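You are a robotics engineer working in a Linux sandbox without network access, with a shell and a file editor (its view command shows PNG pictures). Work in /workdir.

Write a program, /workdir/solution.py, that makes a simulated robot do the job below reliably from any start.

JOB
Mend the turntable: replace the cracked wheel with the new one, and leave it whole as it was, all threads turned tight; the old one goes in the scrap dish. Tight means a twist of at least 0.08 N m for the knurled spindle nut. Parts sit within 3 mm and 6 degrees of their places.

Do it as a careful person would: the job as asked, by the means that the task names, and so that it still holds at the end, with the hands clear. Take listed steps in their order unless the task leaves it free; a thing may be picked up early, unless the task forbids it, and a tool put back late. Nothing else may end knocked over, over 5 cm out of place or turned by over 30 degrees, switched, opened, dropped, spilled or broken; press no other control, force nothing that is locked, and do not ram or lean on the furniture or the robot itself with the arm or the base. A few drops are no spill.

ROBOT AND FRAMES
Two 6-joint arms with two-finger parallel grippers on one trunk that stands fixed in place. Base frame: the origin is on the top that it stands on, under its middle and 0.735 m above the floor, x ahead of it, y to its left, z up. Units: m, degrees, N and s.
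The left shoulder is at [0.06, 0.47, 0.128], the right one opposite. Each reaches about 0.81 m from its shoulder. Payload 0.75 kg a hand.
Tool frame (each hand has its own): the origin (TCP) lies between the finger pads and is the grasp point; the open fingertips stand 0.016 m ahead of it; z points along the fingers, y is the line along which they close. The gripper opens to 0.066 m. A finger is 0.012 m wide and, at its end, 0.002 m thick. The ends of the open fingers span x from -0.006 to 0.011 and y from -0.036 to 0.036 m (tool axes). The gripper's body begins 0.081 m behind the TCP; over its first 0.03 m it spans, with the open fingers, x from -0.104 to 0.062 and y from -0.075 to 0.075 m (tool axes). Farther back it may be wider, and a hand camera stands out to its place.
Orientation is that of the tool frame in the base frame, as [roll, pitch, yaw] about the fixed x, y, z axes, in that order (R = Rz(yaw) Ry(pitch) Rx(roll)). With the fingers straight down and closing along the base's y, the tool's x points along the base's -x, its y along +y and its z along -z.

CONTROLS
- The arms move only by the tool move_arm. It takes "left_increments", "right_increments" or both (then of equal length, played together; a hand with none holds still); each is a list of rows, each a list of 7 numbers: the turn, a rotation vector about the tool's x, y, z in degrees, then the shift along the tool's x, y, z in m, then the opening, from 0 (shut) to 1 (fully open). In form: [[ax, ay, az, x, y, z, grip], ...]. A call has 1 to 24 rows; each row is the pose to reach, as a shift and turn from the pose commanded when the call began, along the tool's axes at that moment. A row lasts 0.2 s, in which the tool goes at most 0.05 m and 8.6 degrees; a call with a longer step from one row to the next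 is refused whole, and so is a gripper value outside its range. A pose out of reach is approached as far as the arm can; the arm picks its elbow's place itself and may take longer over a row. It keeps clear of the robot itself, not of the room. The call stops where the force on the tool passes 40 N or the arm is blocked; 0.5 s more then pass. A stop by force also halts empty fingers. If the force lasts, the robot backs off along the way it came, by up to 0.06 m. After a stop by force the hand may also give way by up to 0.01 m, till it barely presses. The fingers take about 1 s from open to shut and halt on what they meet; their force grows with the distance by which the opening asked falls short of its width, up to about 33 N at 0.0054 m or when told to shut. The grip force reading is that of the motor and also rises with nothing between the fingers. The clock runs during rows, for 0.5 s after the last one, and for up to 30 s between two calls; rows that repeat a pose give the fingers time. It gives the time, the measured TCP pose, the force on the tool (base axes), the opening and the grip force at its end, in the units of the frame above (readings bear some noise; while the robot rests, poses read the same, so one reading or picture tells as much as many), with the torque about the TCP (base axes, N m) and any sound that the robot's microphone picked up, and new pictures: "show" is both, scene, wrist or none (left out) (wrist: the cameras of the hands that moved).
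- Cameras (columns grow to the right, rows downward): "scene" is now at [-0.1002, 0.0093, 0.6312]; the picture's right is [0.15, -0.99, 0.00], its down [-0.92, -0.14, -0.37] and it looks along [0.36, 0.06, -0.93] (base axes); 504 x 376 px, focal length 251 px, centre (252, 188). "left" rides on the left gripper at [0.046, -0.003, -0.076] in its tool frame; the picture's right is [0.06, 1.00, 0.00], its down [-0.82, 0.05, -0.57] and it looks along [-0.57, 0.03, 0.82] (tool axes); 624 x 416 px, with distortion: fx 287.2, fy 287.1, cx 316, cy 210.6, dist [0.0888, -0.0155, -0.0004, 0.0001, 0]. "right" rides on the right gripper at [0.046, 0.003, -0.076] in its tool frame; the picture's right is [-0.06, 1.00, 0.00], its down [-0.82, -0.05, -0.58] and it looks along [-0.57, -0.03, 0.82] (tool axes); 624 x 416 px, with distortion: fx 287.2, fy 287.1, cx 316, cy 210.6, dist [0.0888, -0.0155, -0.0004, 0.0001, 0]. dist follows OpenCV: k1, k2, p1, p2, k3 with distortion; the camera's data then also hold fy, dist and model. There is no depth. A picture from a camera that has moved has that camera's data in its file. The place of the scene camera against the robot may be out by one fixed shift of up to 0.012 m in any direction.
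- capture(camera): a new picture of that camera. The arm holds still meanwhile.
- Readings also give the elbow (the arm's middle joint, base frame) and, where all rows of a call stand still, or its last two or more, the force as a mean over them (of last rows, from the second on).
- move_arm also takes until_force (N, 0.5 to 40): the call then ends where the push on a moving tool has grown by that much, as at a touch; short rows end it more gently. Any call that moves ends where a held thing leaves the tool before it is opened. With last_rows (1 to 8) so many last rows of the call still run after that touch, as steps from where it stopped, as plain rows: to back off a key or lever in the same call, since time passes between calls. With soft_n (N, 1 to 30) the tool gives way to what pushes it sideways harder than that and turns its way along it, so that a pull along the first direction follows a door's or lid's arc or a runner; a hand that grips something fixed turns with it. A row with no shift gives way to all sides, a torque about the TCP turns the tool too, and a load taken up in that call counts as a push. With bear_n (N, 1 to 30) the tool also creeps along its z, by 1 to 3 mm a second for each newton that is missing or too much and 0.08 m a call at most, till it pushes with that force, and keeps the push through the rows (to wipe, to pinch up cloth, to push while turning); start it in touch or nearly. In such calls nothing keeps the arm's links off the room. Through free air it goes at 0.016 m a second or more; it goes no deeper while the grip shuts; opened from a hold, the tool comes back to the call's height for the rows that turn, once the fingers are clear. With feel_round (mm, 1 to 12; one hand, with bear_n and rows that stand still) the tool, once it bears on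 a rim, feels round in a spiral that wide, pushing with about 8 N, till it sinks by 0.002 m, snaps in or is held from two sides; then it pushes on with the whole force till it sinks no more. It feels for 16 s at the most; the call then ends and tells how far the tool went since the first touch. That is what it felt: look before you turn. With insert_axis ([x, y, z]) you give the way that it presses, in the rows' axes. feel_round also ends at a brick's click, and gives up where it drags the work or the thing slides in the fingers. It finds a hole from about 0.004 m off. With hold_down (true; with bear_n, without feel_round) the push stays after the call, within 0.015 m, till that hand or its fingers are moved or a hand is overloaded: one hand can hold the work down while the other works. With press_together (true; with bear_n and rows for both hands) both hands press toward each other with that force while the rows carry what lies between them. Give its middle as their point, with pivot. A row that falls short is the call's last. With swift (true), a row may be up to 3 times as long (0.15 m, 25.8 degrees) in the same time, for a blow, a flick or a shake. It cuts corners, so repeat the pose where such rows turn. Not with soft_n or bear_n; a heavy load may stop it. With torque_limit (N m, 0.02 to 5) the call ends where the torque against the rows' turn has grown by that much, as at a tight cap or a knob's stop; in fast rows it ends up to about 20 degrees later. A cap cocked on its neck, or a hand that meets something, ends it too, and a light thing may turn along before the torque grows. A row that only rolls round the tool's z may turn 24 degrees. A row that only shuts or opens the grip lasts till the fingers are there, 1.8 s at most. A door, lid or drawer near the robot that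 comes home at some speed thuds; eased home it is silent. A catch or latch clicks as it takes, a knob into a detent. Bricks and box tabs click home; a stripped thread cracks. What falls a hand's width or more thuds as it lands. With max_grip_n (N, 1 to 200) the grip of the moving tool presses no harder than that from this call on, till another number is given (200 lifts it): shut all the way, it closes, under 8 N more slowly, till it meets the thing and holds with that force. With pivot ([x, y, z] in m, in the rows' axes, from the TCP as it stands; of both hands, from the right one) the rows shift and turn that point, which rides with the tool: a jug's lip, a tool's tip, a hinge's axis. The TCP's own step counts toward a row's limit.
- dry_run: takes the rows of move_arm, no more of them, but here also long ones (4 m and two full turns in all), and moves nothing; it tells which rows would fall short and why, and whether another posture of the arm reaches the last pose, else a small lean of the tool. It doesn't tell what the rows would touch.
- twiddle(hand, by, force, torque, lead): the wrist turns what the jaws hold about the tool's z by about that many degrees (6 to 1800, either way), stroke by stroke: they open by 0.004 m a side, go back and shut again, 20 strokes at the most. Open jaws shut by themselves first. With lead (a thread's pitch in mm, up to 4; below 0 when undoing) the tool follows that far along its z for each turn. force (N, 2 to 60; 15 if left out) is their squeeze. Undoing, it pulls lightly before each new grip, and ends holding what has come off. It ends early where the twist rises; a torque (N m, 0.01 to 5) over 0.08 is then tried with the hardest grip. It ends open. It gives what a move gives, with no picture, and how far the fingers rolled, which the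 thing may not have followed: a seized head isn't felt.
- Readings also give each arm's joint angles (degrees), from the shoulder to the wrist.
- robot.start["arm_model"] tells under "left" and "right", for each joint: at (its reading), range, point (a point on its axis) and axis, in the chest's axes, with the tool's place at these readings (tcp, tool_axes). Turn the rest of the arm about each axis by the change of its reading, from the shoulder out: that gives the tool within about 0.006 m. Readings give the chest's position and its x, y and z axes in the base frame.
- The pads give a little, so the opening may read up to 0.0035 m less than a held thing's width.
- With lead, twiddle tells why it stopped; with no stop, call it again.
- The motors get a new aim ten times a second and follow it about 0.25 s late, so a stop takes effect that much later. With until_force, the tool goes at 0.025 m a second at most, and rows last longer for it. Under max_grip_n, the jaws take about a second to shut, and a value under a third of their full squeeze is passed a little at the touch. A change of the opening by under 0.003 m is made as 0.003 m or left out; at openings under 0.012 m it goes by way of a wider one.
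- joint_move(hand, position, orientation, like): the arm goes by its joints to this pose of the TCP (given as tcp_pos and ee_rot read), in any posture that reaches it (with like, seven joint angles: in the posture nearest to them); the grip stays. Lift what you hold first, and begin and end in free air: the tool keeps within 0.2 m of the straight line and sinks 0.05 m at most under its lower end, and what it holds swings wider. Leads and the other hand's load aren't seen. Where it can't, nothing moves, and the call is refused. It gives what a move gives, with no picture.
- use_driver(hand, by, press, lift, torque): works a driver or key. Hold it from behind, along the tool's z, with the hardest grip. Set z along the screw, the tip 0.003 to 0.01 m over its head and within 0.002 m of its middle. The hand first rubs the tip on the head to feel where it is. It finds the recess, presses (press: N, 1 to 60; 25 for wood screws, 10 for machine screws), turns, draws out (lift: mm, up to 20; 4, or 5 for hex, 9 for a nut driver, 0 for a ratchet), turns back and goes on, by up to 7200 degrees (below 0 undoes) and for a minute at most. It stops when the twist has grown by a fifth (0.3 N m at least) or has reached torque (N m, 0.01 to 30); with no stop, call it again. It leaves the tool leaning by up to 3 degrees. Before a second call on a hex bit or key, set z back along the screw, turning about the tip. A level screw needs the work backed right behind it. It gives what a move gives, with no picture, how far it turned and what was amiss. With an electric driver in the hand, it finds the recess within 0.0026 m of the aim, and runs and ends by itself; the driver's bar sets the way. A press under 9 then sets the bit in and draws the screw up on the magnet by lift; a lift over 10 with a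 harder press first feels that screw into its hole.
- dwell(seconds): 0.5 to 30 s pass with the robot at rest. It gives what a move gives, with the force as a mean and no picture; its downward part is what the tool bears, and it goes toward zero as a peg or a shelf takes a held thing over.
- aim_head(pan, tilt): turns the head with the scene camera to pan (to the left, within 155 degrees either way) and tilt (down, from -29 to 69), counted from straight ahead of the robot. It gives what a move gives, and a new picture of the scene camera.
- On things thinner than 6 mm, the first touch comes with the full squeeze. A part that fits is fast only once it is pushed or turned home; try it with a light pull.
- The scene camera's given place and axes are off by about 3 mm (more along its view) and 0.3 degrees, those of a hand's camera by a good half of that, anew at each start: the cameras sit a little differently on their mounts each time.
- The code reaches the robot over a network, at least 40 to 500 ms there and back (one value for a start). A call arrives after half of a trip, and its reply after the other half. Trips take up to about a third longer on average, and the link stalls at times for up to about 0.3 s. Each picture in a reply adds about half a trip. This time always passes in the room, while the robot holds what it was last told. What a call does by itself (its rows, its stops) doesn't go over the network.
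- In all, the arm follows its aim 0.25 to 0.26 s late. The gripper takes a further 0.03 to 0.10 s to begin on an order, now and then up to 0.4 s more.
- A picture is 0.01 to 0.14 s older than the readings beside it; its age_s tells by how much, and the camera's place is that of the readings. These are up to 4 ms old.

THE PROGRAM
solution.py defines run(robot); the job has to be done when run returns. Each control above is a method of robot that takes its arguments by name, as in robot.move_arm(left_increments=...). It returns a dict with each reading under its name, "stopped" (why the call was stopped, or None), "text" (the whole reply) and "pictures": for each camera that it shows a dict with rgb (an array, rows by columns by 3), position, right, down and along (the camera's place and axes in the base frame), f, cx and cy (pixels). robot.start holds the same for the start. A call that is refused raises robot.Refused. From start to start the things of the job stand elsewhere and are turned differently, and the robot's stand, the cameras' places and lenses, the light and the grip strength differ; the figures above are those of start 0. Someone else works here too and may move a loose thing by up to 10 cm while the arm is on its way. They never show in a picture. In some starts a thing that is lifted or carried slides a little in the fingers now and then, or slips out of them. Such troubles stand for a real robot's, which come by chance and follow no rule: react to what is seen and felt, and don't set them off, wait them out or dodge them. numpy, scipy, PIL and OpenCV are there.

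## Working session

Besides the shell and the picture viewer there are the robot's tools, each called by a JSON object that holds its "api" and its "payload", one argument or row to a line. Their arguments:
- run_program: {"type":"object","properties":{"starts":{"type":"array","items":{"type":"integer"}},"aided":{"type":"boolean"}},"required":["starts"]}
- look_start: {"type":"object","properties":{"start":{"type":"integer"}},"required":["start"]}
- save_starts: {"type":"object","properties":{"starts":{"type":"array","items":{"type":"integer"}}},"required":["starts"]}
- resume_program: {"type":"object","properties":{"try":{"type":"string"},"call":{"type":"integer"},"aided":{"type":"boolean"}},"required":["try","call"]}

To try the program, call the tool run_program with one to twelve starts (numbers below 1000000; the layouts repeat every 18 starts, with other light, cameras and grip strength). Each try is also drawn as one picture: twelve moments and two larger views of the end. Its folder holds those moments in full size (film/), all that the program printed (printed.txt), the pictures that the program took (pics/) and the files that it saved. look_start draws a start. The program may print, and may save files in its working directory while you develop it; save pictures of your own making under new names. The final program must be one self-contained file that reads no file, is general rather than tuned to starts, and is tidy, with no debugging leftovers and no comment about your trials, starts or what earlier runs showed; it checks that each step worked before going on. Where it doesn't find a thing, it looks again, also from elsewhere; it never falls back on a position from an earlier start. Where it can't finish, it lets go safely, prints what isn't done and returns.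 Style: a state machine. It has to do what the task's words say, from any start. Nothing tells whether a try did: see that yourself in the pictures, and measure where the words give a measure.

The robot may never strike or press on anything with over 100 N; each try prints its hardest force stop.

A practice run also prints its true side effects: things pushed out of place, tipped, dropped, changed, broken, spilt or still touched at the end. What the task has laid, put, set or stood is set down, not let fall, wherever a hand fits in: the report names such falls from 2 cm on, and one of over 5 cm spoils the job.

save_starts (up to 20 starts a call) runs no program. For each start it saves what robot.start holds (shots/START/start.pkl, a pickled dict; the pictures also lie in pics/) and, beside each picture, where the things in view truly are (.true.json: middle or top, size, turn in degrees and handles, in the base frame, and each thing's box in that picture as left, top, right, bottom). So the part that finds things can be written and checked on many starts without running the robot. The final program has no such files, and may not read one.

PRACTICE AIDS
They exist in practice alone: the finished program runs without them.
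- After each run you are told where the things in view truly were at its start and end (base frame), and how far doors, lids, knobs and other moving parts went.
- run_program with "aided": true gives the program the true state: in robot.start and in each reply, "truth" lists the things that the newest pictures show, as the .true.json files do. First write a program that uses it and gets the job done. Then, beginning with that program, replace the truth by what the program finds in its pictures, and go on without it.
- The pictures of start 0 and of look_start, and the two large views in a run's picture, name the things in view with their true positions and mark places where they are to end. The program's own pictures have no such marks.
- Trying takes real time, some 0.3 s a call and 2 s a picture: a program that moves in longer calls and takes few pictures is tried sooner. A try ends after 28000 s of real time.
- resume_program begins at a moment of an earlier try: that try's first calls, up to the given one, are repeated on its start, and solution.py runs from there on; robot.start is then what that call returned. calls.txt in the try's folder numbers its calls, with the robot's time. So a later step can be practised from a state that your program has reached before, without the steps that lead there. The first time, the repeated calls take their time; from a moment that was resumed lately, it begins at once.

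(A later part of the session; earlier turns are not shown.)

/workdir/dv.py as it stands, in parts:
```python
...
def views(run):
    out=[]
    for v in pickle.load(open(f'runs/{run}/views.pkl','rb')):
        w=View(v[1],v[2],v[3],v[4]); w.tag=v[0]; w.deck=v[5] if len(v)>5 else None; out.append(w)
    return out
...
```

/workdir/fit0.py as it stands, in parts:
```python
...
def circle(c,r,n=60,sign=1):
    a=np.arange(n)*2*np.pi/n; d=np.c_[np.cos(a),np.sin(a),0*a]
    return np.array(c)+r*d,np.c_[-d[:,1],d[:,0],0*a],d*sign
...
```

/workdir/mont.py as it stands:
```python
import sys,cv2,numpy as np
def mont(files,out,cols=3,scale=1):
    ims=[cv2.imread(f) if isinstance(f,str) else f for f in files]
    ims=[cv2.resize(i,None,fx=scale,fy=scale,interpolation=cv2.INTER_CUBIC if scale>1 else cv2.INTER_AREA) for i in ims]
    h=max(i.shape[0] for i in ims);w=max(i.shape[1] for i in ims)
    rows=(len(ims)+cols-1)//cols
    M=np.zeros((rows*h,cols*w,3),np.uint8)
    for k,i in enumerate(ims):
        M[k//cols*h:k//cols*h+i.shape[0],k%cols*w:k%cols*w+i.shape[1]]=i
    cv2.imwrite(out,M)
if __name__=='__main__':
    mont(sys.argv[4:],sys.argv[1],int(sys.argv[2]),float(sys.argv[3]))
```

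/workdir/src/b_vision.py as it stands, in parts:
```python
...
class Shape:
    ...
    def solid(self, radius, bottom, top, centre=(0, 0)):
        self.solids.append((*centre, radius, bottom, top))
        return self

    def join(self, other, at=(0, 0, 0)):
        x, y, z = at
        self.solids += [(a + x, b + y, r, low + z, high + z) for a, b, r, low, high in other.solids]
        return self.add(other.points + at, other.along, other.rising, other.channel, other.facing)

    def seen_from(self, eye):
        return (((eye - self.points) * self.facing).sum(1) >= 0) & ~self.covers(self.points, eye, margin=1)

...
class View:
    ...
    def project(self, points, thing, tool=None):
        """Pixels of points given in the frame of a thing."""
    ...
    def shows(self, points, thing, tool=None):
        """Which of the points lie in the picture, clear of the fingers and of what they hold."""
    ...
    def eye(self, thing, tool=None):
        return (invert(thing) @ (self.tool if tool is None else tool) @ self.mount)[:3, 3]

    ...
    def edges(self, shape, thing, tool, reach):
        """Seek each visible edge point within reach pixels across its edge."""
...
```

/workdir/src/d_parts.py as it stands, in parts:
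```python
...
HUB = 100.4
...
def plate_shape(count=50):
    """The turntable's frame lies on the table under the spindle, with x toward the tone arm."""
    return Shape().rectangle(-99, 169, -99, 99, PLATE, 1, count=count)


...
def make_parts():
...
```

```bash
cd /workdir && cat src/e_job.py src/f_handling.py
```

```text
# ---------------------------------------------------------------- finding

RESTING = spread(6, 6, 0.8, 0.2, 0.2, 0.01)


class Bench:
    """Where things are, and the looking that keeps this up to date."""

    def __init__(self, robot):
        self.robot = robot
        self.right, self.left = Arm(robot, "right"), Arm(robot, "left")
        self.survey = Survey([self.right, self.left])
        self.parts = make_parts()
        self.weight, self.nut, self.platter, self.clip, self.old, self.new = self.parts
        self.new.seated = False
        self.dish = None
        self.undone = 0.0

    def on_deck(self, u, v, z):
        return self.survey.deck @ frame([u, v, z])

    def place_of(self, part):
        return self.on_deck(*part.seat) if part.seated else part.pose

    def lying(self, but):
        """The parts that lie about at known places, but for one."""
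        return [part for part in self.parts
                if not (part is but or part.seated or part.lost or part in (self.right.load, self.left.load))]

    def deck_shape(self):
        shape = plate_shape()
        if self.platter.seated:
            shape.join(self.platter.shape, self.platter.seat)
            if self.weight.seated:
                return shape.join(self.weight.shape, self.weight.seat)
            return shape.solid(11, HUB, HUB + 18) if self.nut.seated else shape
        shape.join(drive_shape())
        for part in (self.clip, self.old, self.new):
            if part.seated:
                shape.solid(part.radius, part.seat[2], part.seat[2] + part.height, PIN)
        return shape

    def resting_places(self, part, points):
        """The points (x, y) at each height where the part could be resting there."""
        u, v, _ = carry(invert(self.survey.deck), points).T
        on_plinth = (np.abs(u - 35) < 138) & (np.abs(v) < 103)
        level = np.where(on_plinth, PLATE, 0.0)
        if self.platter.seated or self.platter in self.lying(part):
            platter = self.place_of(self.platter)[:3, 3]
            level[np.linalg.norm(points[:, :2] - platter[:2], axis=1) < 86] = platter[2] + MAT
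        places = np.c_[points[:, :2], level]
        spares = places[(level == 0) & (points[:, 1] > 40)]
        return np.vstack([places, spares + [0, 0, 4], spares + [0, 0, 12]])

    def obstacles(self, part):
        """What stands about the part, as rows of x, y, radius and top."""
        fixed = [(u, v, 8, PLATE) for u in range(-97, 170, 12) for v in (-97, 97)]
        fixed += [(u, v, 8, PLATE) for u in (-97, 167) for v in range(-97, 100, 12)]
        fixed += [(135, v, 6, 108) for v in range(-40, 100, 8)] + [(118, -65, 14, 100), (135, 62, 14, 108)]
        fixed += [(0, 0, 88, 88), (0, 0, 19, 118)] if self.platter.seated else [(0, 0, 13, 106), (*PIN, 8, 79)]
        rows = [(*self.on_deck(u, v, 0)[:2, 3], radius, top) for u, v, radius, top in fixed]
        rows += [(*other.pose[:2, 3], other.radius, other.pose[2, 3] + other.height) for other in self.lying(part)]
        return np.array(rows + [(0, 0, 50, 40), (0, 0, 25, 600), (60, 470, 85, 200), (60, -470, 85, 200)])

    def scene_view(self):
        picture = self.robot.capture(camera="scene")["pictures"]["scene"]
        return View(picture, camera_pose(picture))

    def find_deck(self, view):
        record = Shape().ring(85, 87, -1, count=30).ring(26, 117, 1, count=10)
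        centre = view.scan(record, upright([200, -50, 0]), 360, 6)[0][:3, 3]
        outline = plate_shape(12).solid(88, 60, 87)
        turned = max((view.scan(outline, upright(centre, yaw), 4, 4) for yaw in range(0, 360, 3)), key=lambda s: s[1])
        deck = upright(centre, yaw_of(turned[0]))
        prior = block_diag(spread(0.1, 0.1, 7, 0.3, 0.3, 0.3), spread(10, 10, 0.01, 0.01, 0.01, 4))
        change, _, share = view.fit(self.deck_shape(), deck, prior, (5, 3, 2))
        if share < 0.5:
            raise Trouble("the turntable is not in view")
        self.survey.place_deck(upright(deck[:3, 3] + change[6:9], yaw_of(deck) + change[11]), 6, 1)

    def find_dish(self, view, guess, radius):
        """The pose of the red dish's floor, if it is within the radius of the guess."""
        outline = Shape().rectangle(-55, 55, -50, 50, 14, 1, RED, 10)
        rough, _ = view.scan(Shape().ring(54, 10, 1, RED, 24), guess, radius, 12)
        dish, score = max((view.scan(outline, upright(rough[:3, 3], yaw), 20, 4) for yaw in range(0, 180, 6)),
                          key=lambda s: s[1])
        self.seen = (score, 0, 0)
        return dish if score > 0.6 else None

    def look(self, arm):
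        """A picture of the hand's camera; over the turntable it also tells where the hand truly is."""
        view = arm.view()
        u, v, z = (invert(self.survey.deck) @ view.tool)[:3, 3]
        if arm.load is self.platter or not (-110 < u < 240 and abs(v) < 120 and z > PLATE):
            return view
        shape = self.deck_shape()
        if not self.survey.fit(arm, view, shape) and view.shows(shape.points, self.survey.deck).mean() > 0.35:
            for radius, step in ((20, 3), (120, 5)):
                found, _ = view.scan(shape, self.survey.deck, radius, step)
                if self.survey.fit(arm, view, shape, moved=gap(self.survey.deck, found)):
                    break
        return view

    def match(self, view, part, guess, radius, seated=False):
        """The best pose of the upright part within the radius of the guess, and how good it is (1 or more passes)."""
        step = max(1.5, part.radius / 20, length(view.eye(guess)) / 130)
        shifts = disc(radius, step)
        if not seated:
            shifts = self.resting_places(part, shifts + guess[:3, 3]) - guess[:3, 3]
        found, score = view.scan(part.shape, guess, radius, step, shifts)
        prior = RESTING + spread(0, 0, 3 * (found[1, 3] > 40 and found[2, 3] < 20), 0, 0, 0)
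        change, _, share = view.fit(part.shape, found, block_diag(FIXED, prior), (6, 3, 2))
        self.seen = (score, share, change[6:])
        return nudge(found, change[6:]), min(score / 0.45, share / 0.55)

    def spot(self, view, part, guess, radius, seated=False):
        found, quality = self.match(view, part, guess, radius, seated)
        return found if quality >= 1 else None

    def sightings(self, view, part, centre):
        """Places about the centre that look like the part, the likeliest first."""
        found = [self.match(view, part, upright(centre + shift), 36) for shift in disc(160, 50)]
        taken = [other.pose for other in self.lying(part)]
        for place, quality in sorted(found, key=lambda sighting: -sighting[1])[:6]:
            if quality > 0.8 and all(length((place - other)[:2, 3]) > 20 for other in taken):
                taken.append(place)
                yield place

    def see_load(self, arm, view):
        """Measure how the load lies in the fingers, where it may have slid or turned."""
        part = arm.load
        bare = View(view.picture, np.eye(4), arm.mount, arm.width)

        def fit(tilt, x, z):
            prior = block_diag(FIXED, spread(3, 0.7, 3, min(tilt, 1), tilt, 0.01))
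            change, _, share = bare.fit(part.shape, part.held, prior, (5, 3, 2), [0] * 6 + [x, 0, z, 0, 0, 0])
            return share - 0.01 * length(change[6:]), change[6:]

        share, change = max((fit(4, x, z) for x in (0, -2, 2) for z in (0, 4, 8)), key=lambda found: found[0])
        if length(change[3:]) < 2.5:
            share, change = fit(0.2, change[0], change[2])
        self.seen = (0, share, change)
        if share < 0.35:
            raise Trouble(f"the {part.name} does not sit well in the fingers")
        part.held = nudge(part.held, change)

    def nut_rise(self, view):
        """How far the nut stands above the hub."""
        prior = block_diag(FIXED, spread(0.3, 0.3, 3, 0.2, 0.2, 0.01))
        change, _, share = view.fit(self.nut.shape, self.on_deck(*self.nut.seat), prior, (6, 3, 2))
        self.seen = (0, share, change[6:])
        if share < 0.4:
            raise Trouble("the nut is not seen on the spindle")
        self.nut.seat[2] += change[8]
        return self.nut.seat[2] - HUB


# ---------------------------------------------------------------- handling

class Worker(Bench):
    """Going about, taking parts and setting them down."""

    def travel(self, arm, goal):
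        """Up, across and down to the goal, round the head's pole and no higher than the things on the way call for."""
        start, hang, radius = arm.pose, TIP, 60
        if length((goal - start)[:2, 3]) < 12:
            return arm.move(goal)
        if arm.load:
            hang, radius = max(TIP, arm.load.held[2, 3]), max(60, arm.load.radius + 15)
        way = np.linspace(start[:3, 3], goal[:3, 3], 31)
        crosses = (np.abs(carry(invert(self.on_deck(35, 0, 0)), way)[:, :2]) < [140 + radius, 105 + radius]).all(1)
        top = (134 if self.weight.seated else 118 if self.nut.seated else 108) if crosses.any() else 40
        level = top + 12 + hang
        first, last = (shifted(pose, z=max(level - pose[2, 3], 0)) for pose in (start, goal))
        corners = [first] if first[2, 3] > start[2, 3] + 2 else []
        room = np.linalg.norm(way[:, :2], axis=1)
        if room.min() < min(140, room[0] - 10, room[-1] - 10):
            nearest = room.argmin()
            passing = nudge(first, gap(first, last) * nearest / 30)
            corners.append(shifted(passing, *way[nearest, :2] * (150 / max(room[nearest], 1) - 1)))
        corners += [last] if last[2, 3] > goal[2, 3] + 2 else []
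        arm.move(*corners, goal, step=15 if arm.load else 25)

    def park(self, arm):
        self.travel(arm, pointing_down([290, 330 * arm.side, 190], -90 * arm.side))

    def facing(self, arm):
        """The yaw at which the hand looks along the turntable, away from its own shoulder."""
        return yaw_of(self.survey.deck) % 180 - (180 if arm is self.left else 0)

    def lean_for(self, arm, place, yaw, least=0):
        """How far the hand has to lean to work at a place; None if it does not reach."""
        above = [*place[:2, 3], max(place[2, 3] + 50, 145)]
        return next((lean for lean in range(least, 45, 5) if arm.reaches(pointing_down(above, yaw, lean))), None)

    def grasp(self, part, place, yaw, lean=0):
        """The tool's pose that pinches the part standing at a place."""
        ahead = 0.5 if part is self.nut else 2.5
        pinch = place[:3, 3] + [0, 0, part.pinch + 5 * np.sin(np.radians(lean))]
        return pointing_down(pinch, yaw, lean) @ frame([-ahead, 0, -TIP])

    def clear_grasp(self, arm, part, place, least=0):
        """A grasp of the part at a place that keeps the hand clear of what stands there."""
        if part.seated:
            return self.grasp(part, place, self.facing(arm))
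        about, grasps = self.obstacles(part), []
        for spin in (0, 20, -20, 40, -40, 60, -60, 90, -90):
            lean = self.lean_for(arm, place, self.facing(arm) + spin, least)
            if lean is not None:
                pose = self.grasp(part, place, self.facing(arm) + spin, lean)
                points = carry(pose, hand_outline(min(part.width + ROOM, FULL_OPENING)))[:, None]
                beside = np.linalg.norm(points[..., :2] - about[:, :2], axis=2) - about[:, 2]
                grasps.append((min(np.maximum(beside, points[..., 2] - about[:, 3]).min(), 2) - abs(spin) / 60, pose))
        if not grasps:
            raise Trouble(f"the {part.name} is out of the {arm.name} arm's reach")
        return max(grasps, key=lambda grasp: grasp[0])[1]

    def holding_at(self, arm, place, yaw):
        """The tool's pose that brings its load upright to a place."""
        held = invert(arm.load.held)
        return upright(place[:3, 3], yaw - yaw_of(held)) @ held

    def lookouts(self, arm, centre):
        """Poses from which the hand's camera sees the place and its surroundings, from several sides."""
        for spin in (0, 50, -50, 100, -100):
            for lean in (-20, -5, 10):
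                pose = pointing_down([0, 0, 0], self.facing(arm) + spin, lean)
                camera = pose @ arm.mount
                sight = camera[:3, 2] - 0.15 * camera[:3, 1]
                pose[:3, 3] = centre + sight * (260 - centre[2]) / sight[2] - camera[:3, 3]
                x, y = pose[:2, 3]
                if x > -30 and np.hypot(x, y) > 140 and np.hypot(x - 60, y - 470 * arm.side) > 170 and arm.reaches(pose):
                    yield pose
                    break

    def likely_places(self, arm, part):
        """Where the part was last, then whatever looks like it round there."""
        last = self.place_of(part)
        if not part.lost:
            yield last
        for lookout in self.lookouts(arm, last[:3, 3]):
            self.travel(arm, lookout)
            view = self.look(arm)
            part.seated = self.on_its_pin(view, part)
            if part.seated:
                yield self.place_of(part)
            part.seated, part.lost, part.pose = False, True, last
            yield from self.sightings(view, part, last[:3, 3])

    def on_its_pin(self, view, part):
        covered = self.platter.seated and part in (self.clip, self.old, self.new)
        return not covered and self.spot(view, part, self.on_deck(*part.seat), 4, seated=True) is not None

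    def locate(self, arm, part, lean=0):
        """Hover over the part with open fingers; return the pose that grasps it."""
        for place in self.likely_places(arm, part):
            for _ in range(4):
                hover = shifted(self.clear_grasp(arm, part, place, lean), z=part.height - part.pinch + 14)
                self.travel(arm, hover)
                view = self.look(arm)
                guess = self.place_of(part) if part.seated else place
                found = self.spot(view, part, guess, 6 if part.seated else 30, part.seated)
                if found is None:
                    break
                part.pose, part.lost = found, False
                if length((found - place)[:2, 3]) < 6:
                    return shifted(hover, *(found - place)[:3, 3] - [0, 0, part.height - part.pinch + 14])
                place = found
        raise Trouble(f"the {part.name} is not to be found")

    def close_on(self, arm, part, place):
        arm.grip(0)
        if abs(arm.width - part.width) > 3:
            raise Trouble(f"the fingers closed to {arm.width:.0f} mm on the {part.name}")
        arm.load, part.held = part, invert(arm.pose) @ place
        part.held[1, 3] = 0

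    def pick(self, arm, part, lean=0):
        if arm.load is part:
            return
        goal = self.locate(arm, part, lean)
        arm.grip(part.width + ROOM)
        arm.move(goal, step=12)
        arm.settle(goal, within=0.9)
        self.close_on(arm, part, part.pose)
        self.lift(arm, part)

    def lift(self, arm, part):
        """Draw the gripped part straight up, off its pin if it is on one."""
        start = arm.pose
        if part.seated:
            self.survey.deck_touched()
        for pull in np.arange(4, 17, 1.5):
            arm.move(shifted(start, z=pull), free=False)
            self.pulled(part, pull, arm.pose[2, 3] - start[2, 3], arm)
            if arm.pose[2, 3] > start[2, 3] + max(1.5, pull - 3.5):
                break
        else:
            raise Trouble(f"the {part.name} does not come off")
        arm.move(shifted(start, z=(part.entry if part.seated else 4) + 8), step=8)
        part.seated = False
        self.see_load(arm, self.look(arm))

    def pulled(self, *_):
        pass

    def lower(self, arm, goal):
        """Lower the tool in small steps until its load rests on something; return how far above the goal."""
        free = arm.force[2]
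        for depth in np.arange(0, 9, 1.5):
            arm.move(shifted(goal, z=-depth), free=False)
            if arm.pose[2, 3] > goal[2, 3] - depth + 1.3 or arm.force[2] > free + 12:
                break
        return arm.pose[2, 3] - goal[2, 3]

    def let_go(self, arm):
        part, arm.load = arm.load, None
        part.pose = upright((arm.pose @ part.held)[:3, 3])
        arm.grip(part.width + 10)
        arm.move(shifted(arm.pose, z=part.height - part.pinch + 14))
        arm.grip(FULL_OPENING)

    def put(self, arm, place):
        """Set the load down on a level surface and see that it stands there."""
        part = arm.load
        yaw = yaw_of(self.clear_grasp(arm, part, place))
        self.travel(arm, shifted(self.holding_at(arm, place, yaw), z=14))
        self.see_load(arm, self.look(arm))
        goal = self.holding_at(arm, place, yaw)
        arm.move(shifted(goal, z=3), step=8)
        self.lower(arm, goal)
        self.let_go(arm)
        found = self.spot(self.look(arm), part, place, 15)
        if found is None:
            raise Trouble(f"the {part.name} is not where it was set down")
        part.pose = found

    def slide_on(self, arm, depth, yaw):
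        """Bring the load over its pin and start it on by that depth; return the tool's pose with the part home."""
        part = arm.load
        for attempt in range(10):
            if attempt % 2 == 0:
                self.see_load(arm, self.look(arm))
            side = 0.45 * np.sqrt(max(attempt - 1, 0)) * np.array([np.cos(2.4 * attempt), np.sin(2.4 * attempt)])
            home = shifted(self.holding_at(arm, self.on_deck(*part.seat), yaw), *side)
            arm.settle(shifted(home, z=part.entry + 4), within=0.6, height=2)
            self.survey.deck_touched()
            arm.move(shifted(home, z=part.entry - depth), step=2.5, free=False)
            self.tried = gap(home, arm.pose)[:3]
            if arm.pose[2, 3] < home[2, 3] + part.entry - depth + 2:
                return shifted(home, *(arm.pose - home)[:2, 3])
            arm.move(shifted(home, z=part.entry + 5))
        raise Trouble(f"the {part.name} does not go on")

    def bring_over_seat(self, part):
        arm = self.right
        self.pick(arm, part)
        self.travel(arm, shifted(self.holding_at(arm, self.on_deck(*part.seat), self.facing(arm)), z=part.entry + 8))

    def check_seated(self, part):
        view = self.look(self.right)
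        seat = self.on_deck(*part.seat)
        found = self.spot(view, part, seat, 4, seated=True)
        if found is None or length((found - seat)[:3, 3]) > 2.5:
            part.seated = False
            raise Trouble(f"the {part.name} is not home")

    def mount(self, part):
        """Put a part that slides freely on its pin."""
        arm = self.right
        self.bring_over_seat(part)
        home = self.slide_on(arm, 5, self.facing(arm))
        arm.move(shifted(home, z=2), step=4, free=False)
        if self.lower(arm, home) > 3:
            raise Trouble(f"the {part.name} does not go down")
        self.let_go(arm)
        part.seated = True
        self.check_seated(part)

    def grip_nut(self, wrist):
        """Swing the open fingers back to a wrist angle and take the nut on the wrist's axis."""
        arm = self.right
        arm.grip(self.nut.width + 12)
        arm.roll(wrist - arm.joints[5])
        arm.settle(self.grasp(self.nut, self.on_deck(*self.nut.seat), yaw_of(arm.pose)), within=0.7, height=1.2)
        arm.grip(0)
        if abs(arm.width - self.nut.width) > 3:
            raise Trouble("the fingers missed the nut")
        self.survey.deck_touched()

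    def nut_is_free(self):
        """Try the gripped nut with a light pull; if it comes along, it becomes the load."""
        arm, nut = self.right, self.nut
        before = self.nut_rise(self.look(arm))
        start = arm.pose
        nut.held = invert(start) @ self.on_deck(*nut.seat)
        arm.move(shifted(start, z=3.5), free=False)
        if self.nut_rise(self.look(arm)) < before + 1.6:
            arm.move(start, free=False)
            return False
        arm.load, nut.seated, nut.seat[2] = nut, False, HUB
        arm.move(shifted(arm.pose, z=8))
        return True

    def recover(self):
        """After a trouble: note what has slipped out, let go of what is still fixed, and draw the hands up."""
        reply = self.robot.dwell(seconds=1)
        for arm in (self.right, self.left):
            arm.read(reply)
            part = arm.load
            if part and (part.seated or abs(arm.width - part.width) > 4):
                part.pose, part.lost, arm.load = upright([*arm.pose[:2, 3], 20]), not part.seated, None
            if not arm.load:
                arm.grip(arm.width + 12)
            if arm.pose[2, 3] < 150:
                arm.move(shifted(arm.pose, z=min(170 - arm.pose[2, 3], 45)), step=8, free=False)
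            if not arm.load:
                arm.grip(FULL_OPENING)
```

```bash
cd /workdir && cat src/g_states.py build.py e7.py e9.py tracing.py devlib.py dv.py
```

```text
# ---------------------------------------------------------------- the job

class Job(Worker):
    """The states.  Each returns the name of the next one and may be entered again after a trouble."""

    def spare_place(self, part):
        if part in (self.old, self.new, self.clip):
            return self.on_deck(*((-50, 0, PLATE) if part is self.clip else RELAY))
        return upright([-5, -195, 0] if part is self.nut else [0, -280, 0] if part is self.weight else [265, -470, 0])

    def take_off(self, part):
        self.pick(self.right, part)
        self.put(self.right, self.spare_place(part))

    def survey_table(self):
        for arm in (self.left, self.right):
            arm.swing(pointing_down([290, 330 * arm.side, 250], -90 * arm.side))
        view = self.scene_view()
        self.find_deck(view)
        self.dish = self.find_dish(view, upright([150, 100, 4]), 400)
        self.new.pose, score = view.scan(self.new.shape, upright([200, 150, 12]), 300, 3)
        if self.dish is None or score < 0.5:
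            raise Trouble("the scrap dish or the new wheel is not in view")
        return "calibrate_hands"

    def calibrate_hands(self):
        for arm, views in ((self.left, ((200, 0, 220, 0), (160, 0, 190, 25))),
                           (self.right, ((-30, 0, 230, 0), (0, 20, 200, -45), (0, 0, 200, 45)))):
            for u, v, z, spin in views:
                yaw = self.facing(arm) + spin
                lean = self.lean_for(arm, self.on_deck(u, v, z - 50), yaw)
                if lean is not None:
                    self.travel(arm, pointing_down(self.on_deck(u, v, z)[:3, 3], yaw, lean))
                    self.look(arm)
            if arm is self.left:
                self.park(arm)
            if arm.name not in self.survey.calibrated:
                raise Trouble(f"the {arm.name} hand does not see the turntable")
        return "remove_weight"

    def remove_weight(self):
        self.take_off(self.weight)
        return "undo_nut"

    def undo_nut(self):
        arm, nut = self.right, self.nut
        if nut.seated:
            arm.move(self.locate(arm, nut), step=12)
        for _ in range(14):
            if not nut.seated:
                return "remove_nut"
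            self.grip_nut(STROKE / 2)
            arm.roll(-STROKE, rise=PITCH * STROKE / 360)
            self.undone += STROKE / 360 * PITCH
            nut.seat[2] += STROKE / 360 * PITCH
            if self.undone > THREAD - 0.5:
                self.nut_is_free()
            else:
                self.nut_rise(self.look(arm))
        raise Trouble("the nut does not come undone")

    def remove_nut(self):
        arm = self.right
        if arm.load:
            arm.roll(arm.posture(pointing_down(arm.pose[:3, 3], self.facing(arm)))[5] - arm.joints[5])
        self.take_off(self.nut)
        return "remove_platter"

    def remove_platter(self):
        self.take_off(self.platter)
        return "remove_clip"

    def remove_clip(self):
        self.take_off(self.clip)
        return "remove_old_wheel"

    def remove_old_wheel(self):
        self.take_off(self.old)
        self.park(self.right)
        return "scrap_old_wheel"

    def scrap_old_wheel(self):
        arm = self.left
        self.pick(arm, self.old)
        for height in (50, 110, 170):
            for _ in range(3):
                guess = self.dish
                self.travel(arm, shifted(self.holding_at(arm, guess, self.facing(arm)), z=height))
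                self.dish = self.find_dish(self.look(arm), guess, 130)
                if self.dish is None:
                    self.dish = guess
                    break
                if length((self.dish - guess)[:2, 3]) < 25:
                    self.put(arm, self.dish)
                    return "fetch_new_wheel"
        raise Trouble("the scrap dish is not to be found")

    def fetch_new_wheel(self):
        arm, relay = self.left, self.spare_place(self.new)
        self.pick(arm, self.new, self.lean_for(arm, relay, self.facing(arm)) or 0)
        self.put(arm, relay)
        self.park(arm)
        return "fit_new_wheel"

    def fit_new_wheel(self):
        self.mount(self.new)
        return "fit_clip"

    def fit_clip(self):
        arm, clip = self.right, self.clip
        self.bring_over_seat(clip)
        arm.snapped = False
        home = self.slide_on(arm, 4.5, self.facing(arm))
        for depth in (1.5, 4.5):
            if not arm.snapped:
                arm.move(shifted(home, z=-depth), step=1.5, free=False)
        self.let_go(arm)
        clip.seated = True
        return "press_clip"

    def press_clip(self):
        arm, clip = self.right, self.clip
        if not arm.snapped:
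            self.locate(arm, clip)
            top = self.grasp(clip, shifted(self.place_of(clip), z=clip.height - clip.pinch), self.facing(arm))
            arm.grip(6)
            arm.settle(shifted(top, z=7), within=0.9, height=2)
            self.survey.deck_touched()
            for depth in (4, 7, 10, 13):
                if not arm.snapped and arm.force[2] < 33:
                    arm.move(shifted(top, z=-depth), step=2, free=False)
            arm.move(shifted(top, z=14))
            arm.grip(FULL_OPENING)
        self.check_seated(clip)
        if not arm.snapped:
            raise Trouble("the clip has not snapped home")
        return "fit_platter"

    def fit_platter(self):
        self.mount(self.platter)
        return "start_nut"

    def start_nut(self):
        arm, nut = self.right, self.nut
        self.bring_over_seat(nut)
        for _ in range(4):
            arm.roll(-STROKE / 2 - arm.joints[5])
            self.slide_on(arm, 1.2, yaw_of(arm.pose))
            arm.roll(STROKE, rise=-PITCH * STROKE / 360 - 1)
            arm.load, nut.seated, nut.seat[2] = None, True, HUB + THREAD - PITCH * STROKE / 360
            if not self.nut_is_free():
                return "tighten_nut"
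        raise Trouble("the nut does not catch on its thread")

    def tighten_nut(self):
        arm, nut = self.right, self.nut
        if arm.opening:
            arm.move(self.locate(arm, nut), step=12)
        rise, stops = nut.seat[2] - HUB, 0
        for _ in range(20):
            angle = 45 if stops else np.clip((rise - 1) / PITCH * 360 + 100, 100, STROKE)
            self.grip_nut(-angle / 2)
            stopped = arm.roll(angle, rise=-PITCH * angle / 360, step=angle / 15, torque_limit=TWIST)
            rise = self.nut_rise(self.look(arm))
            stops = stops + 1 if stopped and "torque" in stopped and rise < 1.5 else 0
            if stops == 2:
                arm.load, nut.held = nut, invert(arm.pose) @ self.on_deck(*nut.seat)
                self.let_go(arm)
                return "fit_weight"
        raise Trouble("the nut does not come tight")

    def fit_weight(self):
        self.mount(self.weight)
        return "clear_hands"

    def clear_hands(self):
        self.park(self.right)
        return None
import sys,glob,base64
src=''.join(open(f).read() for f in sorted(glob.glob('src/[a-y]_*.py')))
if len(sys.argv)>1:
    src+=open('devlib.py').read()
    src+='STATE=%r\n'%(base64.b64encode(open(sys.argv[2],'rb').read()) if len(sys.argv)>2 else None)
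    src+=open('tracing.py').read()+open(sys.argv[1]).read()
open('solution.py','w').write(src)
def run(robot):
    J,robot=begin(robot); drive(J,robot)
def run(robot):
    global VERBOSE
    J,robot=begin(robot); arm=J.right; nut=J.nut
    def stroke(angle,step,limit):
        J.grip_nut(-angle/2); t0=arm.torque[2]; a=arm.joints[5]
        st=arm.roll(angle,rise=-angle/360,step=step,**({'torque_limit':limit} if limit else {}))
        tz=[arm.torque[2]]
        for k in range(3): arm.read(robot.dwell(seconds=0.5)); tz.append(arm.torque[2])
        t=[t for t in robot.last['truth'] if 'nut' in t['name']]
        r=J.nut_rise(J.look(arm)); t=[t for t in robot.last['truth'] if 'nut' in t['name']]
        print('STROKE #%d'%robot.n,angle,step,limit,'stop' if st else '-','turned %.1f'%(arm.joints[5]-a),'Tz0',t0,np.array(tz),'F',arm.force,'w %.1f'%arm.width,'grasp',robot.last['right_grasp_force'],'true yaw',t[0]['yaw'],t[0]['centre'])
        return t
    try:
        for lim,step in ((0.02,20),(0.04,20),(0.06,20),(0.02,5),(0.04,5)): t=stroke(300,step,lim)
        print(t)
        while nut.seat[2]-HUB>1.3: stroke(300 if nut.seat[2]-HUB>1.7 else 150,20,None)
        stash(J,robot)
        for k in range(3): stroke(40,4,None)
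        for lim in (0.03,0.05,0.07,0.09): stroke(30,2,lim)
    finally: dumpviews()
def wrap(cls,name,after):
    f=getattr(cls,name)
    def g(self,*a,**k):
        try: r=f(self,*a,**k)
        except Trouble as e:
            if name in('see_load','nut_rise'): after(self,None,*a)
            raise
        after(self,r,*a); return r
    setattr(cls,name,g)
def _look(J,v,arm):
    keep(v,J.state); VIEWS[-1]+=(J.survey.deck.copy(),arm.name,J.robot.n,arm.joints.copy(),arm.aim.copy(),arm.load and arm.load.held,arm.load and arm.load.name)
    sh,ch=J.survey.__dict__.pop('last',(None,None))
    print('  #%d v%d %s'%(J.robot.n,len(VIEWS)-1,arm.name[0]),*(['%.2f'%sh,np.round(ch[:6],1),'deck',np.round(J.survey.deck[:2,3],1)] if sh is not None else []),*(['TRIM',arm.trim] if abs(arm.trim).max()>1 else []))
def rel(J,T): return np.round((invert(J.survey.deck)@T)[:3,3],1)
def _spot(J,r,view,part,*a):
    print('     spot',part.name,'%.2f %.2f'%J.seen[:2],None if r is None else (np.round(r[:3,3],1).tolist(),rel(J,r).tolist()))
def _load(J,r,arm,view): print('     load',arm.load.name,'%.2f'%J.seen[1],np.round(J.seen[2][:5],1),'at',np.round(arm.load.held[:3,3],1))
def _play(A,r,aims):
    if VERBOSE or r: say(A,str(r or '')[:90])
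    if VERBOSE==2: print('        j',A.joints,'lag',A.joints-A.aim,'trim',A.trim)
    if A.robot.sound: print('     SOUND #%d'%A.robot.n,A.robot.sound,'Fz %.0f'%A.force[2])
VERBOSE=False
wrap(Bench,'look',_look); wrap(Bench,'spot',_spot); wrap(Bench,'see_load',_load); wrap(Arm,'play',_play)
wrap(Bench,'nut_rise',lambda J,r,v:print('     rise %.2f %.2f'%(J.nut.seat[2]-HUB,J.seen[1])))
wrap(Bench,'find_dish',lambda J,r,*a:print('     dish %.2f'%J.seen[0],None if r is None else (r[:3,3],yaw_of(r))))
wrap(Worker,'lower',lambda J,r,arm,*a:print('     lowered %.1f'%r,arm.force))
wrap(Worker,'slide_on',lambda J,r,arm,*a:print('     on #%d'%J.robot.n,J.tried,arm.force))
wrap(Worker,'close_on',lambda J,r,arm,*a:print('     width %.1f #%d yaw %.0f'%(arm.width,J.robot.n,yaw_of(arm.pose)),'lean %.0f'%np.degrees(np.arccos(-arm.pose[2,2]))))
Worker.pulled=lambda J,part,pull,got,arm: (part is J.clip and part.seated or pull>5.6) and print('     pull %.1f got %.1f Fz %.1f'%(pull,got,arm.force[2]))
def begin(robot):
    if STATE:
        J,robot=unstash(robot); J.robot=J.right.robot=J.left.robot=robot
        for p,q in zip(J.parts,make_parts()): p.__dict__.update({k:v for k,v in q.__dict__.items() if k not in('pose','seated','held','lost','seat')})
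    else:
        robot=Spy(robot); J=Job(robot); J.state='survey_table'
    return J,robot
def drive(J,robot,until=None):
    fails=0
    try:
        while J.state!=until and J.state:
            print('==',J.state,'%.0fs'%robot.last['time_s']); stash(J,robot)
            try: J.state=getattr(J,J.state)(); fails=0
            except (Trouble,robot.Refused) as e:
                print('TROUBLE #%d'%robot.n,J.state,e); fails+=1
                if fails>2: print('GIVE UP'); return
                J.recover()
        stash(J,robot); print('DONE')
    finally: dumpviews()

# ======== development only
import re, pickle, base64, sys, traceback
np.set_printoptions(precision=2,suppress=True,linewidth=200)
class Spy:
    def __init__(s,robot,n0=0): s.r=robot; s.start=robot.start; s.Refused=robot.Refused; s.n=n0; s.last=robot.start; s.log=[]
    def __getattr__(s,k):
        if k.startswith('__'): raise AttributeError(k)
        f=getattr(s.r,k)
        def g(**kw):
            r=f(**kw); s.n+=1; s.last={**s.last,**r}; s.sound=[l for l in r.get('text','').split('\n') if re.search('heard',l)]; return r
        return g
    def __reduce__(s): return (int,(0,))
def true(robot,*names):
    for t in robot.last.get('truth') or []:
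        if any(n in t['name'] for n in names) and 'centre' in t: print('   TRUE',t['name'],t['centre'],t['size'],'yaw',t['yaw'],'tilt',t['tilt'],t['foot_top_z'])
def say(arm,tag='',goal=None):
    T=arm.pose
    print('#%d %.0fs'%(arm.robot.n,arm.robot.last['time_s']),tag,arm.name[0],'p',T[:3,3],'yaw %.1f'%yaw_of(T),'z',np.degrees(T[:2,2]),'w %.1f'%arm.width,'F',arm.force,'Tz',arm.torque[2],*(['miss',gap(goal,T)[:3]] if goal is not None else []))
VIEWS=[]
def keep(view,tag=''):
    VIEWS.append((tag,view.picture,view.tool.copy(),view.mount,view.opening))
def dumpviews(): pickle.dump(VIEWS,open('views.pkl','wb'))
def module():
    import types; m=types.ModuleType(__name__); m.__dict__.update(globals()); sys.modules[__name__]=m
def unstash(robot):
    module(); obj,n=pickle.loads(base64.b64decode(STATE)); return obj,Spy(robot,n)
def stash(obj,robot):
    module()
    pickle.dump((obj,robot.n),open('state%03d.pkl'%robot.n,'wb')); print('stash',robot.n)
"""offline helpers"""
import sys,pickle,json,glob
exec(''.join(open(f).read() for f in sorted(glob.glob('/workdir/src/[a-y]_*.py'))))
from mont import mont
np.set_printoptions(precision=2,suppress=True,linewidth=200)
def readpose(r,h): return frame(1000*np.array(r[h+'_tcp_pos']),Rotation.from_euler('xyz',r[h+'_ee_rot'],degrees=True).as_matrix())
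def overlay(view,shape,thing,tool=None,gamma=0.7,scale=1,crop=None):
    im=(255*(view.picture['rgb'][...,::-1]/255.)**gamma).astype(np.uint8)
    k=view.shows(shape.points,thing,tool)&shape.seen_from(view.eye(thing,tool))
    uv=view.project(shape.points[k],thing,tool)
    if crop:
        c=view.project(shape.points.mean(0),thing,tool); im=cv2.getRectSubPix(im,(crop,crop),tuple(np.round(c)+0.5*(1-crop%2))); uv=uv-(np.round(c)+0.5*(1-crop%2)-(crop-1)/2)
    im=cv2.resize(im,None,fx=scale,fy=scale,interpolation=cv2.INTER_CUBIC)
    for u in (uv+.5)*scale-.5: cv2.circle(im,tuple(np.int32(np.round(u*16))),14,(0,0,255),-1,cv2.LINE_AA,4)
    return im
PAL=[(0,0,220),(0,150,0),(220,0,0),(0,160,220),(180,0,180),(160,160,0),(0,0,0),(120,120,120),(0,80,140),(140,80,0)]
def plot(x,y,c=0,title='',w=230,h=170):
    x,y=np.asarray(x,float),np.asarray(y,float); im=np.full((h,w,3),255,np.uint8); c=np.broadcast_to(c,len(x))
    for a,b,k in zip(x,y,c): cv2.circle(im,(int(8+(a-x.min())/(np.ptp(x)+1e-9)*(w-16)),int(h-16-(b-y.min())/(np.ptp(y)+1e-9)*(h-32))),2,PAL[int(k)%10],-1)
    cv2.putText(im,'%s y %.2f..%.2f'%(title,y.min(),y.max()),(2,11),0,.4,(0,0,0)); cv2.putText(im,'x %.2f..%.2f'%(x.min(),x.max()),(2,h-3),0,.4,(0,0,0)); cv2.rectangle(im,(0,0),(w-1,h-1),(0,0,0)); return im
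def views(run):
    out=[]
    for v in pickle.load(open(f'runs/{run}/views.pkl','rb')):
        w=View(v[1],v[2],v[3],v[4]); w.tag=v[0]; w.deck=v[5] if len(v)>5 else None; out.append(w)
    return out
def crop(v,T,X,size=160,scale=3,marks=None,gamma=.75):
    c=np.round(v.project(np.array(X,float),T)); im=(255*(v.picture['rgb'][...,::-1]/255.)**gamma).astype(np.uint8)
    im=cv2.resize(cv2.getRectSubPix(im,(size+1,size+1),tuple(c)),None,fx=scale,fy=scale,interpolation=cv2.INTER_CUBIC)
    if marks is not None:
        for u in (v.project(marks,T)-c+size/2+.5)*scale-.5: cv2.circle(im,tuple(np.int32(np.round(u*16))),16,(0,0,255),-1,cv2.LINE_AA,4)
    return im
def ringfit(vs,x0,inward,ch=LIGHT,solids=(),reaches=(6,3,2,2),free=(0,1,2,3),name=''):
    from scipy.optimize import least_squares
    x=np.array(x0,float); free=list(free)
    for reach in reaches:
        M=[]
        for v in vs:
            s=Shape().ring(x[3],x[2],inward,ch,60,x[:2]); s.solids=list(solids)
            P,px,n,vis=v.edges(s,v.deck,v.tool,reach); M.append((v,(P-x[:3])/x[3],px,n))
        def f(y):
            z=x.copy(); z[free]=y
            return np.concatenate([((v.project(z[:3]+z[3]*d,v.deck)-px)*n).sum(1) for v,d,px,n in M])
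        r=least_squares(f,x[free],loss='cauchy',f_scale=max(.25,reach/8)); x[free]=r.x
    print(name,x,'n',len(r.fun),'med %.2f'%np.median(abs(r.fun))); return x
def ortho(v,T,z,x0,x1,y0,y1,res,gamma=.75):
    xs=np.arange(x0,x1,res); ys=np.arange(y1,y0,-res)
    X=np.stack(np.broadcast_arrays(xs[None,:],ys[:,None],z),-1); uv=v.project(X,T).astype(np.float32)
    return (255*(cv2.remap(v.picture['rgb'][...,::-1].copy(),uv,None,cv2.INTER_LINEAR)/255.)**gamma).astype(np.uint8)

def bundle(items,g,sig,reaches=(8,5,3,2,2),vs=(3,3,3,1,1,1),quiet=False):
    """items: (view, builder(g)); view.deck = frame of the shape. refines g (dict) and view.tool"""
    names=list(sig); g=dict(g); g0=dict(g); Pi=np.diag(1/np.square(vs))
    for reach in reaches:
        H=np.diag([1/sig[n]**2 for n in names]); b=H@[g[n]-g0[n] for n in names]; back=[]; res=[]
        for v,build in items:
            s=build(g); x,C,sh=v.fit(s,v.deck,block_diag(spread(*vs),FIXED),(reach,)); v.tool=nudge(v.tool,x[:6]); v.share=sh
            k,px,n,vis=v.edges(s,v.deck,v.tool,reach)
            f=lambda P,T:((v.project(P[k],v.deck,T)-px)*n).sum(1)
            r=f(s.points,v.tool); A=np.array([f(s.points,nudge(v.tool,.01*u))-r for u in np.eye(6)]).T/.01
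            G=np.array([f(build({**g,m:g[m]+.01}).points,v.tool)-r for m in names]).T/.01
            w=16/(1+(r/max(.4,reach*.15))**2)**2; AA=invert(A.T@(w[:,None]*A)+Pi); AG=A.T@(w[:,None]*G)
            H+=G.T@(w[:,None]*G)-AG.T@AA@AG; b+=G.T@(w*r)-AG.T@AA@(A.T@(w*r)); back.append((v,AA,AG,A.T@(w*r))); res.append(r); v.res=(k,r)
        d=-np.linalg.solve(H,b)
        for m,e in zip(names,d): g[m]+=e
        for v,AA,AG,Ar in back: v.tool=nudge(v.tool,-AA@(Ar+AG@d))
    sd=np.sqrt(np.diag(invert(H)))
    print('median px %.3f'%np.median(abs(np.concatenate(res))),' '.join('%s=%.2f(%.2f)'%(m,g[m],e) for m,e in zip(names,sd)))
    if not quiet: print('shares',np.array([v.share for v,_ in items]))
    return g
```

```bash
cd /workdir && grep -l twiddle *.py src_old1/* runs/*/calls.txt 2>/dev/null; grep -h -n twiddle *.py src_old1/* | cut -c1-220; ls runs; grep -h -i "twiddle" runs/*/printed.txt | cut -c1-300 | head -20; nproc
```

```text
runs/008_start0/calls.txt
002_start1
003_start0
004_start0
005_start0
006_start0
007_start0
008_start0
009_start0
010_start0
011_start0
011_start6
012_start0
013_start0
014_start0
014_start4
015_start0
016_start0
017_start0
018_start0
019_start0
020_start0
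021_start6
022_start6
023_start6
024_start6
025_start6
026_start6
027_start0
027_start12
027_start2
027_start3
028_start3
2
```

```bash
cd /workdir && cat runs/028_start3/printed.txt | cut -c1-260 | tail -50; ls runs/028_start3
```

```text
  #359 v0 r 0.66 [ 0.   0.1  0.5  0.  -0.  -0. ] deck [ 203.8 -113.2]
     rise 4.91 0.74
STROKE #359 300 20 0.02 - turned 300.3 Tz0 0.0 [0.13 0.11 0.07 0.09] F [ 0.1 -0.6  4.3] w 20.2 grasp 32.8 true yaw 26.0 [0.205, -0.11, 0.111]
  #367 v1 r 0.63 [-0.1 -0.  -0.1 -0.  -0.   0. ] deck [ 204.  -113.2]
     rise 4.24 0.70
STROKE #367 300 20 0.04 - turned 300.4 Tz0 0.0 [0.05 0.09 0.06 0.1 ] F [2.3 0.8 9.6] w 20.4 grasp 32.8 true yaw 86.0 [0.205, -0.11, 0.11]
  #380 v2 r 0.66 [ 0.1 -0.1  0.1 -0.  -0.   0. ] deck [ 203.8 -113.1]
     rise 3.31 0.72
STROKE #380 300 20 0.06 - turned 300.0 Tz0 0.09 [0.09 0.12 0.14 0.12] F [-0.9 -2.6  7.4] w 20.2 grasp 32.5 true yaw 147.0 [0.205, -0.11, 0.109]
  #395 v3 r 0.65 [-0.   0.  -0.  -0.  -0.1 -0. ] deck [ 203.9 -113.1]
     rise 2.54 0.68
STROKE #395 300 5 0.02 - turned 299.8 Tz0 -0.02 [0.11 0.1  0.06 0.05] F [-4.3 -8.8  2.7] w 20.2 grasp 32.7 true yaw -153.0 [0.205, -0.11, 0.108]
  #410 v4 r 0.65 [ 0.  0. -0.  0. -0.  0.] deck [ 203.8 -113.2]
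     rise 1.66 0.73
STROKE #410 300 5 0.04 - turned 300.0 Tz0 -0.01 [0.08 0.15 0.15 0.14] F [ 3.9  4.9 10.8] w 20.4 grasp 33.0 true yaw -93.0 [0.205, -0.11, 0.107]
[{'name': 'knurled spindle nut', 'centre': [0.205, -0.11, 0.107], 'size': [0.022, 0.022, 0.012], 'yaw': -93.0, 'tilt': 0, 'foot_top_z': [0.101, 0.113]}]
  #421 v5 r 0.47 [-0.  -0.  -1.   0.3 -0.5  0. ] deck [ 203.8 -113.2]
     rise 2.53 0.66
STROKE #421 150 20 None - turned 150.0 Tz0 0.03 [0.06 0.07 0.09 0.05] F [ 3.3  4.  -0.4] w 20.7 grasp 33.4 true yaw 117.0 [0.205, -0.11, 0.107]
  #431 v6 r 0.63 [-0.1  0.   0.1  0.  -0.   0. ] deck [ 204.1 -113.1]
     rise 0.79 0.59
STROKE #431 300 20 None - turned 299.8 Tz0 -0.01 [0.2  0.14 0.09 0.11] F [2.1 2.1 6.1] w 20.6 grasp 33.0 true yaw -102.0 [0.205, -0.11, 0.106]
stash 431
  #443 v7 r 0.64 [-0.1 -0.4 -0.1 -0.3  0.1  0. ] deck [ 204.2 -112.7]
     rise 0.21 0.65
STROKE #443 40 4 None - turned 39.1 Tz0 -0.04 [0.37 0.42 0.37 0.33] F [3.7 2.6 2.1] w 20.6 grasp 32.8 true yaw -102.0 [0.205, -0.11, 0.106]
  #452 v8 r 0.63 [ 0.1 -0.1 -0.1 -0.  -0.  -0. ] deck [ 204.1 -112.5]
     rise 0.20 0.78
STROKE #452 40 4 None - turned 38.6 Tz0 -0.02 [0.42 0.44 0.38 0.35] F [-1.4 -5.5  0.7] w 20.6 grasp 33.0 true yaw -102.0 [0.205, -0.11, 0.106]
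  #465 v9 r 0.67 [-0.   0.1  0.3  0.  -0.   0. ] deck [ 204.2 -112.8]
     rise 0.28 0.61
STROKE #465 40 4 None - turned 38.8 Tz0 0.01 [0.31 0.36 0.34 0.34] F [ 6.  10.3  5.2] w 20.7 grasp 32.3 true yaw -102.0 [0.205, -0.11, 0.106]
#477 725s stopped in row 4 (right hand): the torque grew by the amount asked; the commanded pose is  r p [ 204.46 -112.53  118.55] yaw 84.3 z [0.07 0.01] w 20.7 F [-1.1 -1.4 -0.7] Tz -0.14
  #481 v10 r 0.96 [-0.  -0.1  0.  -0.3 -0.1  0. ] deck [ 204.3 -112.9]
     rise 0.02 0.64
STROKE #481 30 2 0.03 stop turned 0.7 Tz0 0.09 [-0.14 -0.15 -0.16 -0.12] F [-1.2 -1.7  0.8] w 20.7 grasp 32.6 true yaw -102.0 [0.205, -0.11, 0.106]
  #489 v11 r 0.77 [ 0.   0.1 -0.3  0.2 -0.  -0. ] deck [ 204.2 -113. ]
     rise 0.41 0.78
STROKE #489 30 2 0.05 - turned 28.2 Tz0 -0.13 [0.34 0.26 0.31 0.27] F [ 2.8  3.9 -0.6] w 20.6 grasp 33.2 true yaw -102.0 [0.205, -0.11, 0.106]
  #507 v12 r 0.69 [-0.1 -0.1 -0.   0.   0.1  0. ] deck [ 204.3 -112.7]
     rise 0.13 0.80
STROKE #507 30 2 0.07 - turned 29.1 Tz0 -0.01 [0.31 0.34 0.3  0.32] F [2.  1.4 0. ] w 20.6 grasp 32.7 true yaw -102.0 [0.205, -0.11, 0.106]
#514 772s stopped in row 4 (right hand): the torque grew by the amount asked; the commanded pose is  r p [ 204.38 -111.48  118.89] yaw 83.4 z [0.14 0.14] w 20.7 F [-1.4 -1.7 -0.3] Tz -0.13
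  #518 v13 r 0.94 [ 0.1 -0.   0.4 -0.1 -0.1  0. ] deck [ 204.2 -112.8]
     rise 0.46 0.76
STROKE #518 30 2 0.09 stop turned 1.5 Tz0 -0.01 [-0.13 -0.19 -0.2  -0.18] F [-1.7 -2.5 -0.6] w 20.7 grasp 32.8 true yaw -102.0 [0.205, -0.11, 0.106]
calls.txt
film
film.png
pics
printed.txt
solution.py
state431.pkl
views.pkl
```

```bash
cd /workdir && cut -c1-300 runs/008_start0/printed.txt | tail -30; grep -n twiddle runs/008_start0/calls.txt | cut -c1-200; cat > t15.py <<'E'
from dv import *
V=views('028_start3')
parts=make_parts(); w,nut,pl=parts[:3]
s=plate_shape().join(pl.shape,pl.seat).solid(11,HUB,HUB+18)
ims=[]
for i in (0,5,7,10):
    v=V[i]
    im=(255*(v.picture['rgb'][...,::-1]/255.)**.7).astype(np.uint8)
    k,px,n,vis=v.edges(s,v.deck,v.tool,2)
    miss=((v.project(s.points[k],v.deck)-px)*n).sum(1)
    al=np.flatnonzero(v.shows(s.points,v.deck)&s.seen_from(v.eye(v.deck)))
    ok=set(k[abs(miss)<.7])
    for j in al:
        u=v.project(s.points[j],v.deck); cv2.circle(im,tuple(np.int32(np.round(u))),2,(0,200,0) if j in ok else (0,0,255) if j not in k else (255,0,0),-1)
    ims.append(im)
cv2.imwrite('v/a.png',np.vstack([np.hstack(ims[:2]),np.hstack(ims[2:])]))
E
python3 t15.py
```

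```text
tw right t 179.9 pos [ 0.2079 -0.1617  0.1038] err [ 2.8 -1.  -6.2] F [1.3, 1.6, 1.1] T [-0.35, 0.05, 0.01] w 0.0657 0.0 stop None
 [1.3, 1.6, 1.1]
right_mean force: [1.43, 1.55, 2.95]
right_torque: [-0.35, 0.05, 0.01]
right_grip_width: 0.0657
right_grasp_force: 0.0
right_joint angles: [65.4, 3.0, 0.0, 110.9, -1.9, 68.3, -151.5]
right_elbow: [0.0911, -0.4021, 0.425]
chest position: [0.0001, 0.0, 0.128]
chest axes: [[1.0, 0.0, 0.0], [0.0, 1.0, 0.0], [0.0, 0.0, 1.0]]
head pan, tilt: [8.8, 68.6]
fingers rolled: -113.0
strokes: 3
   TRUE platter [0.201, -0.157, 0.08] [0.176, 0.176, 0.04] yaw -144.0 tilt 0 [0.06, 0.1]
   TRUE knurled spindle nut [0.201, -0.158, 0.107] [0.022, 0.022, 0.012] yaw 175.0 tilt 0 [0.101, 0.113]
tw right t 211.2 pos [ 0.2056 -0.1613  0.1041] err [-2.3  0.4  0.3] F [4.7, 0.5, 2.8] T [-0.17, 0.29, -0.04] w 0.0378 13.3 stop the arm has no room for the strokes
5, 2.8]
right_torque: [-0.17, 0.29, -0.04]
right_grip_width: 0.0378
right_grasp_force: 13.3
right_joint angles: [66.2, 2.9, 0.0, 110.9, -2.6, 68.5, -175.4]
right_elbow: [0.0902, -0.4019, 0.4249]
chest position: [0.0001, 0.0, 0.128]
chest axes: [[1.0, 0.0, 0.0], [0.0, 1.0, 0.0], [0.0, 0.0, 1.0]]
head pan, tilt: [8.8, 68.6]
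fingers rolled: -3.0
strokes: 3
stopped: the arm has no room for the strokes
   TRUE platter [0.201, -0.157, 0.08] [0.176, 0.176, 0.04] yaw -143.0 tilt 0 [0.06, 0.1]
   TRUE knurled spindle nut [0.201, -0.158, 0.107] [0.022, 0.022, 0.012] yaw 175.0 tilt 0 [0.101, 0.113]
33:33 107.4 s twiddle
35:35 179.9 s twiddle
37:37 211.2 s twiddle
```

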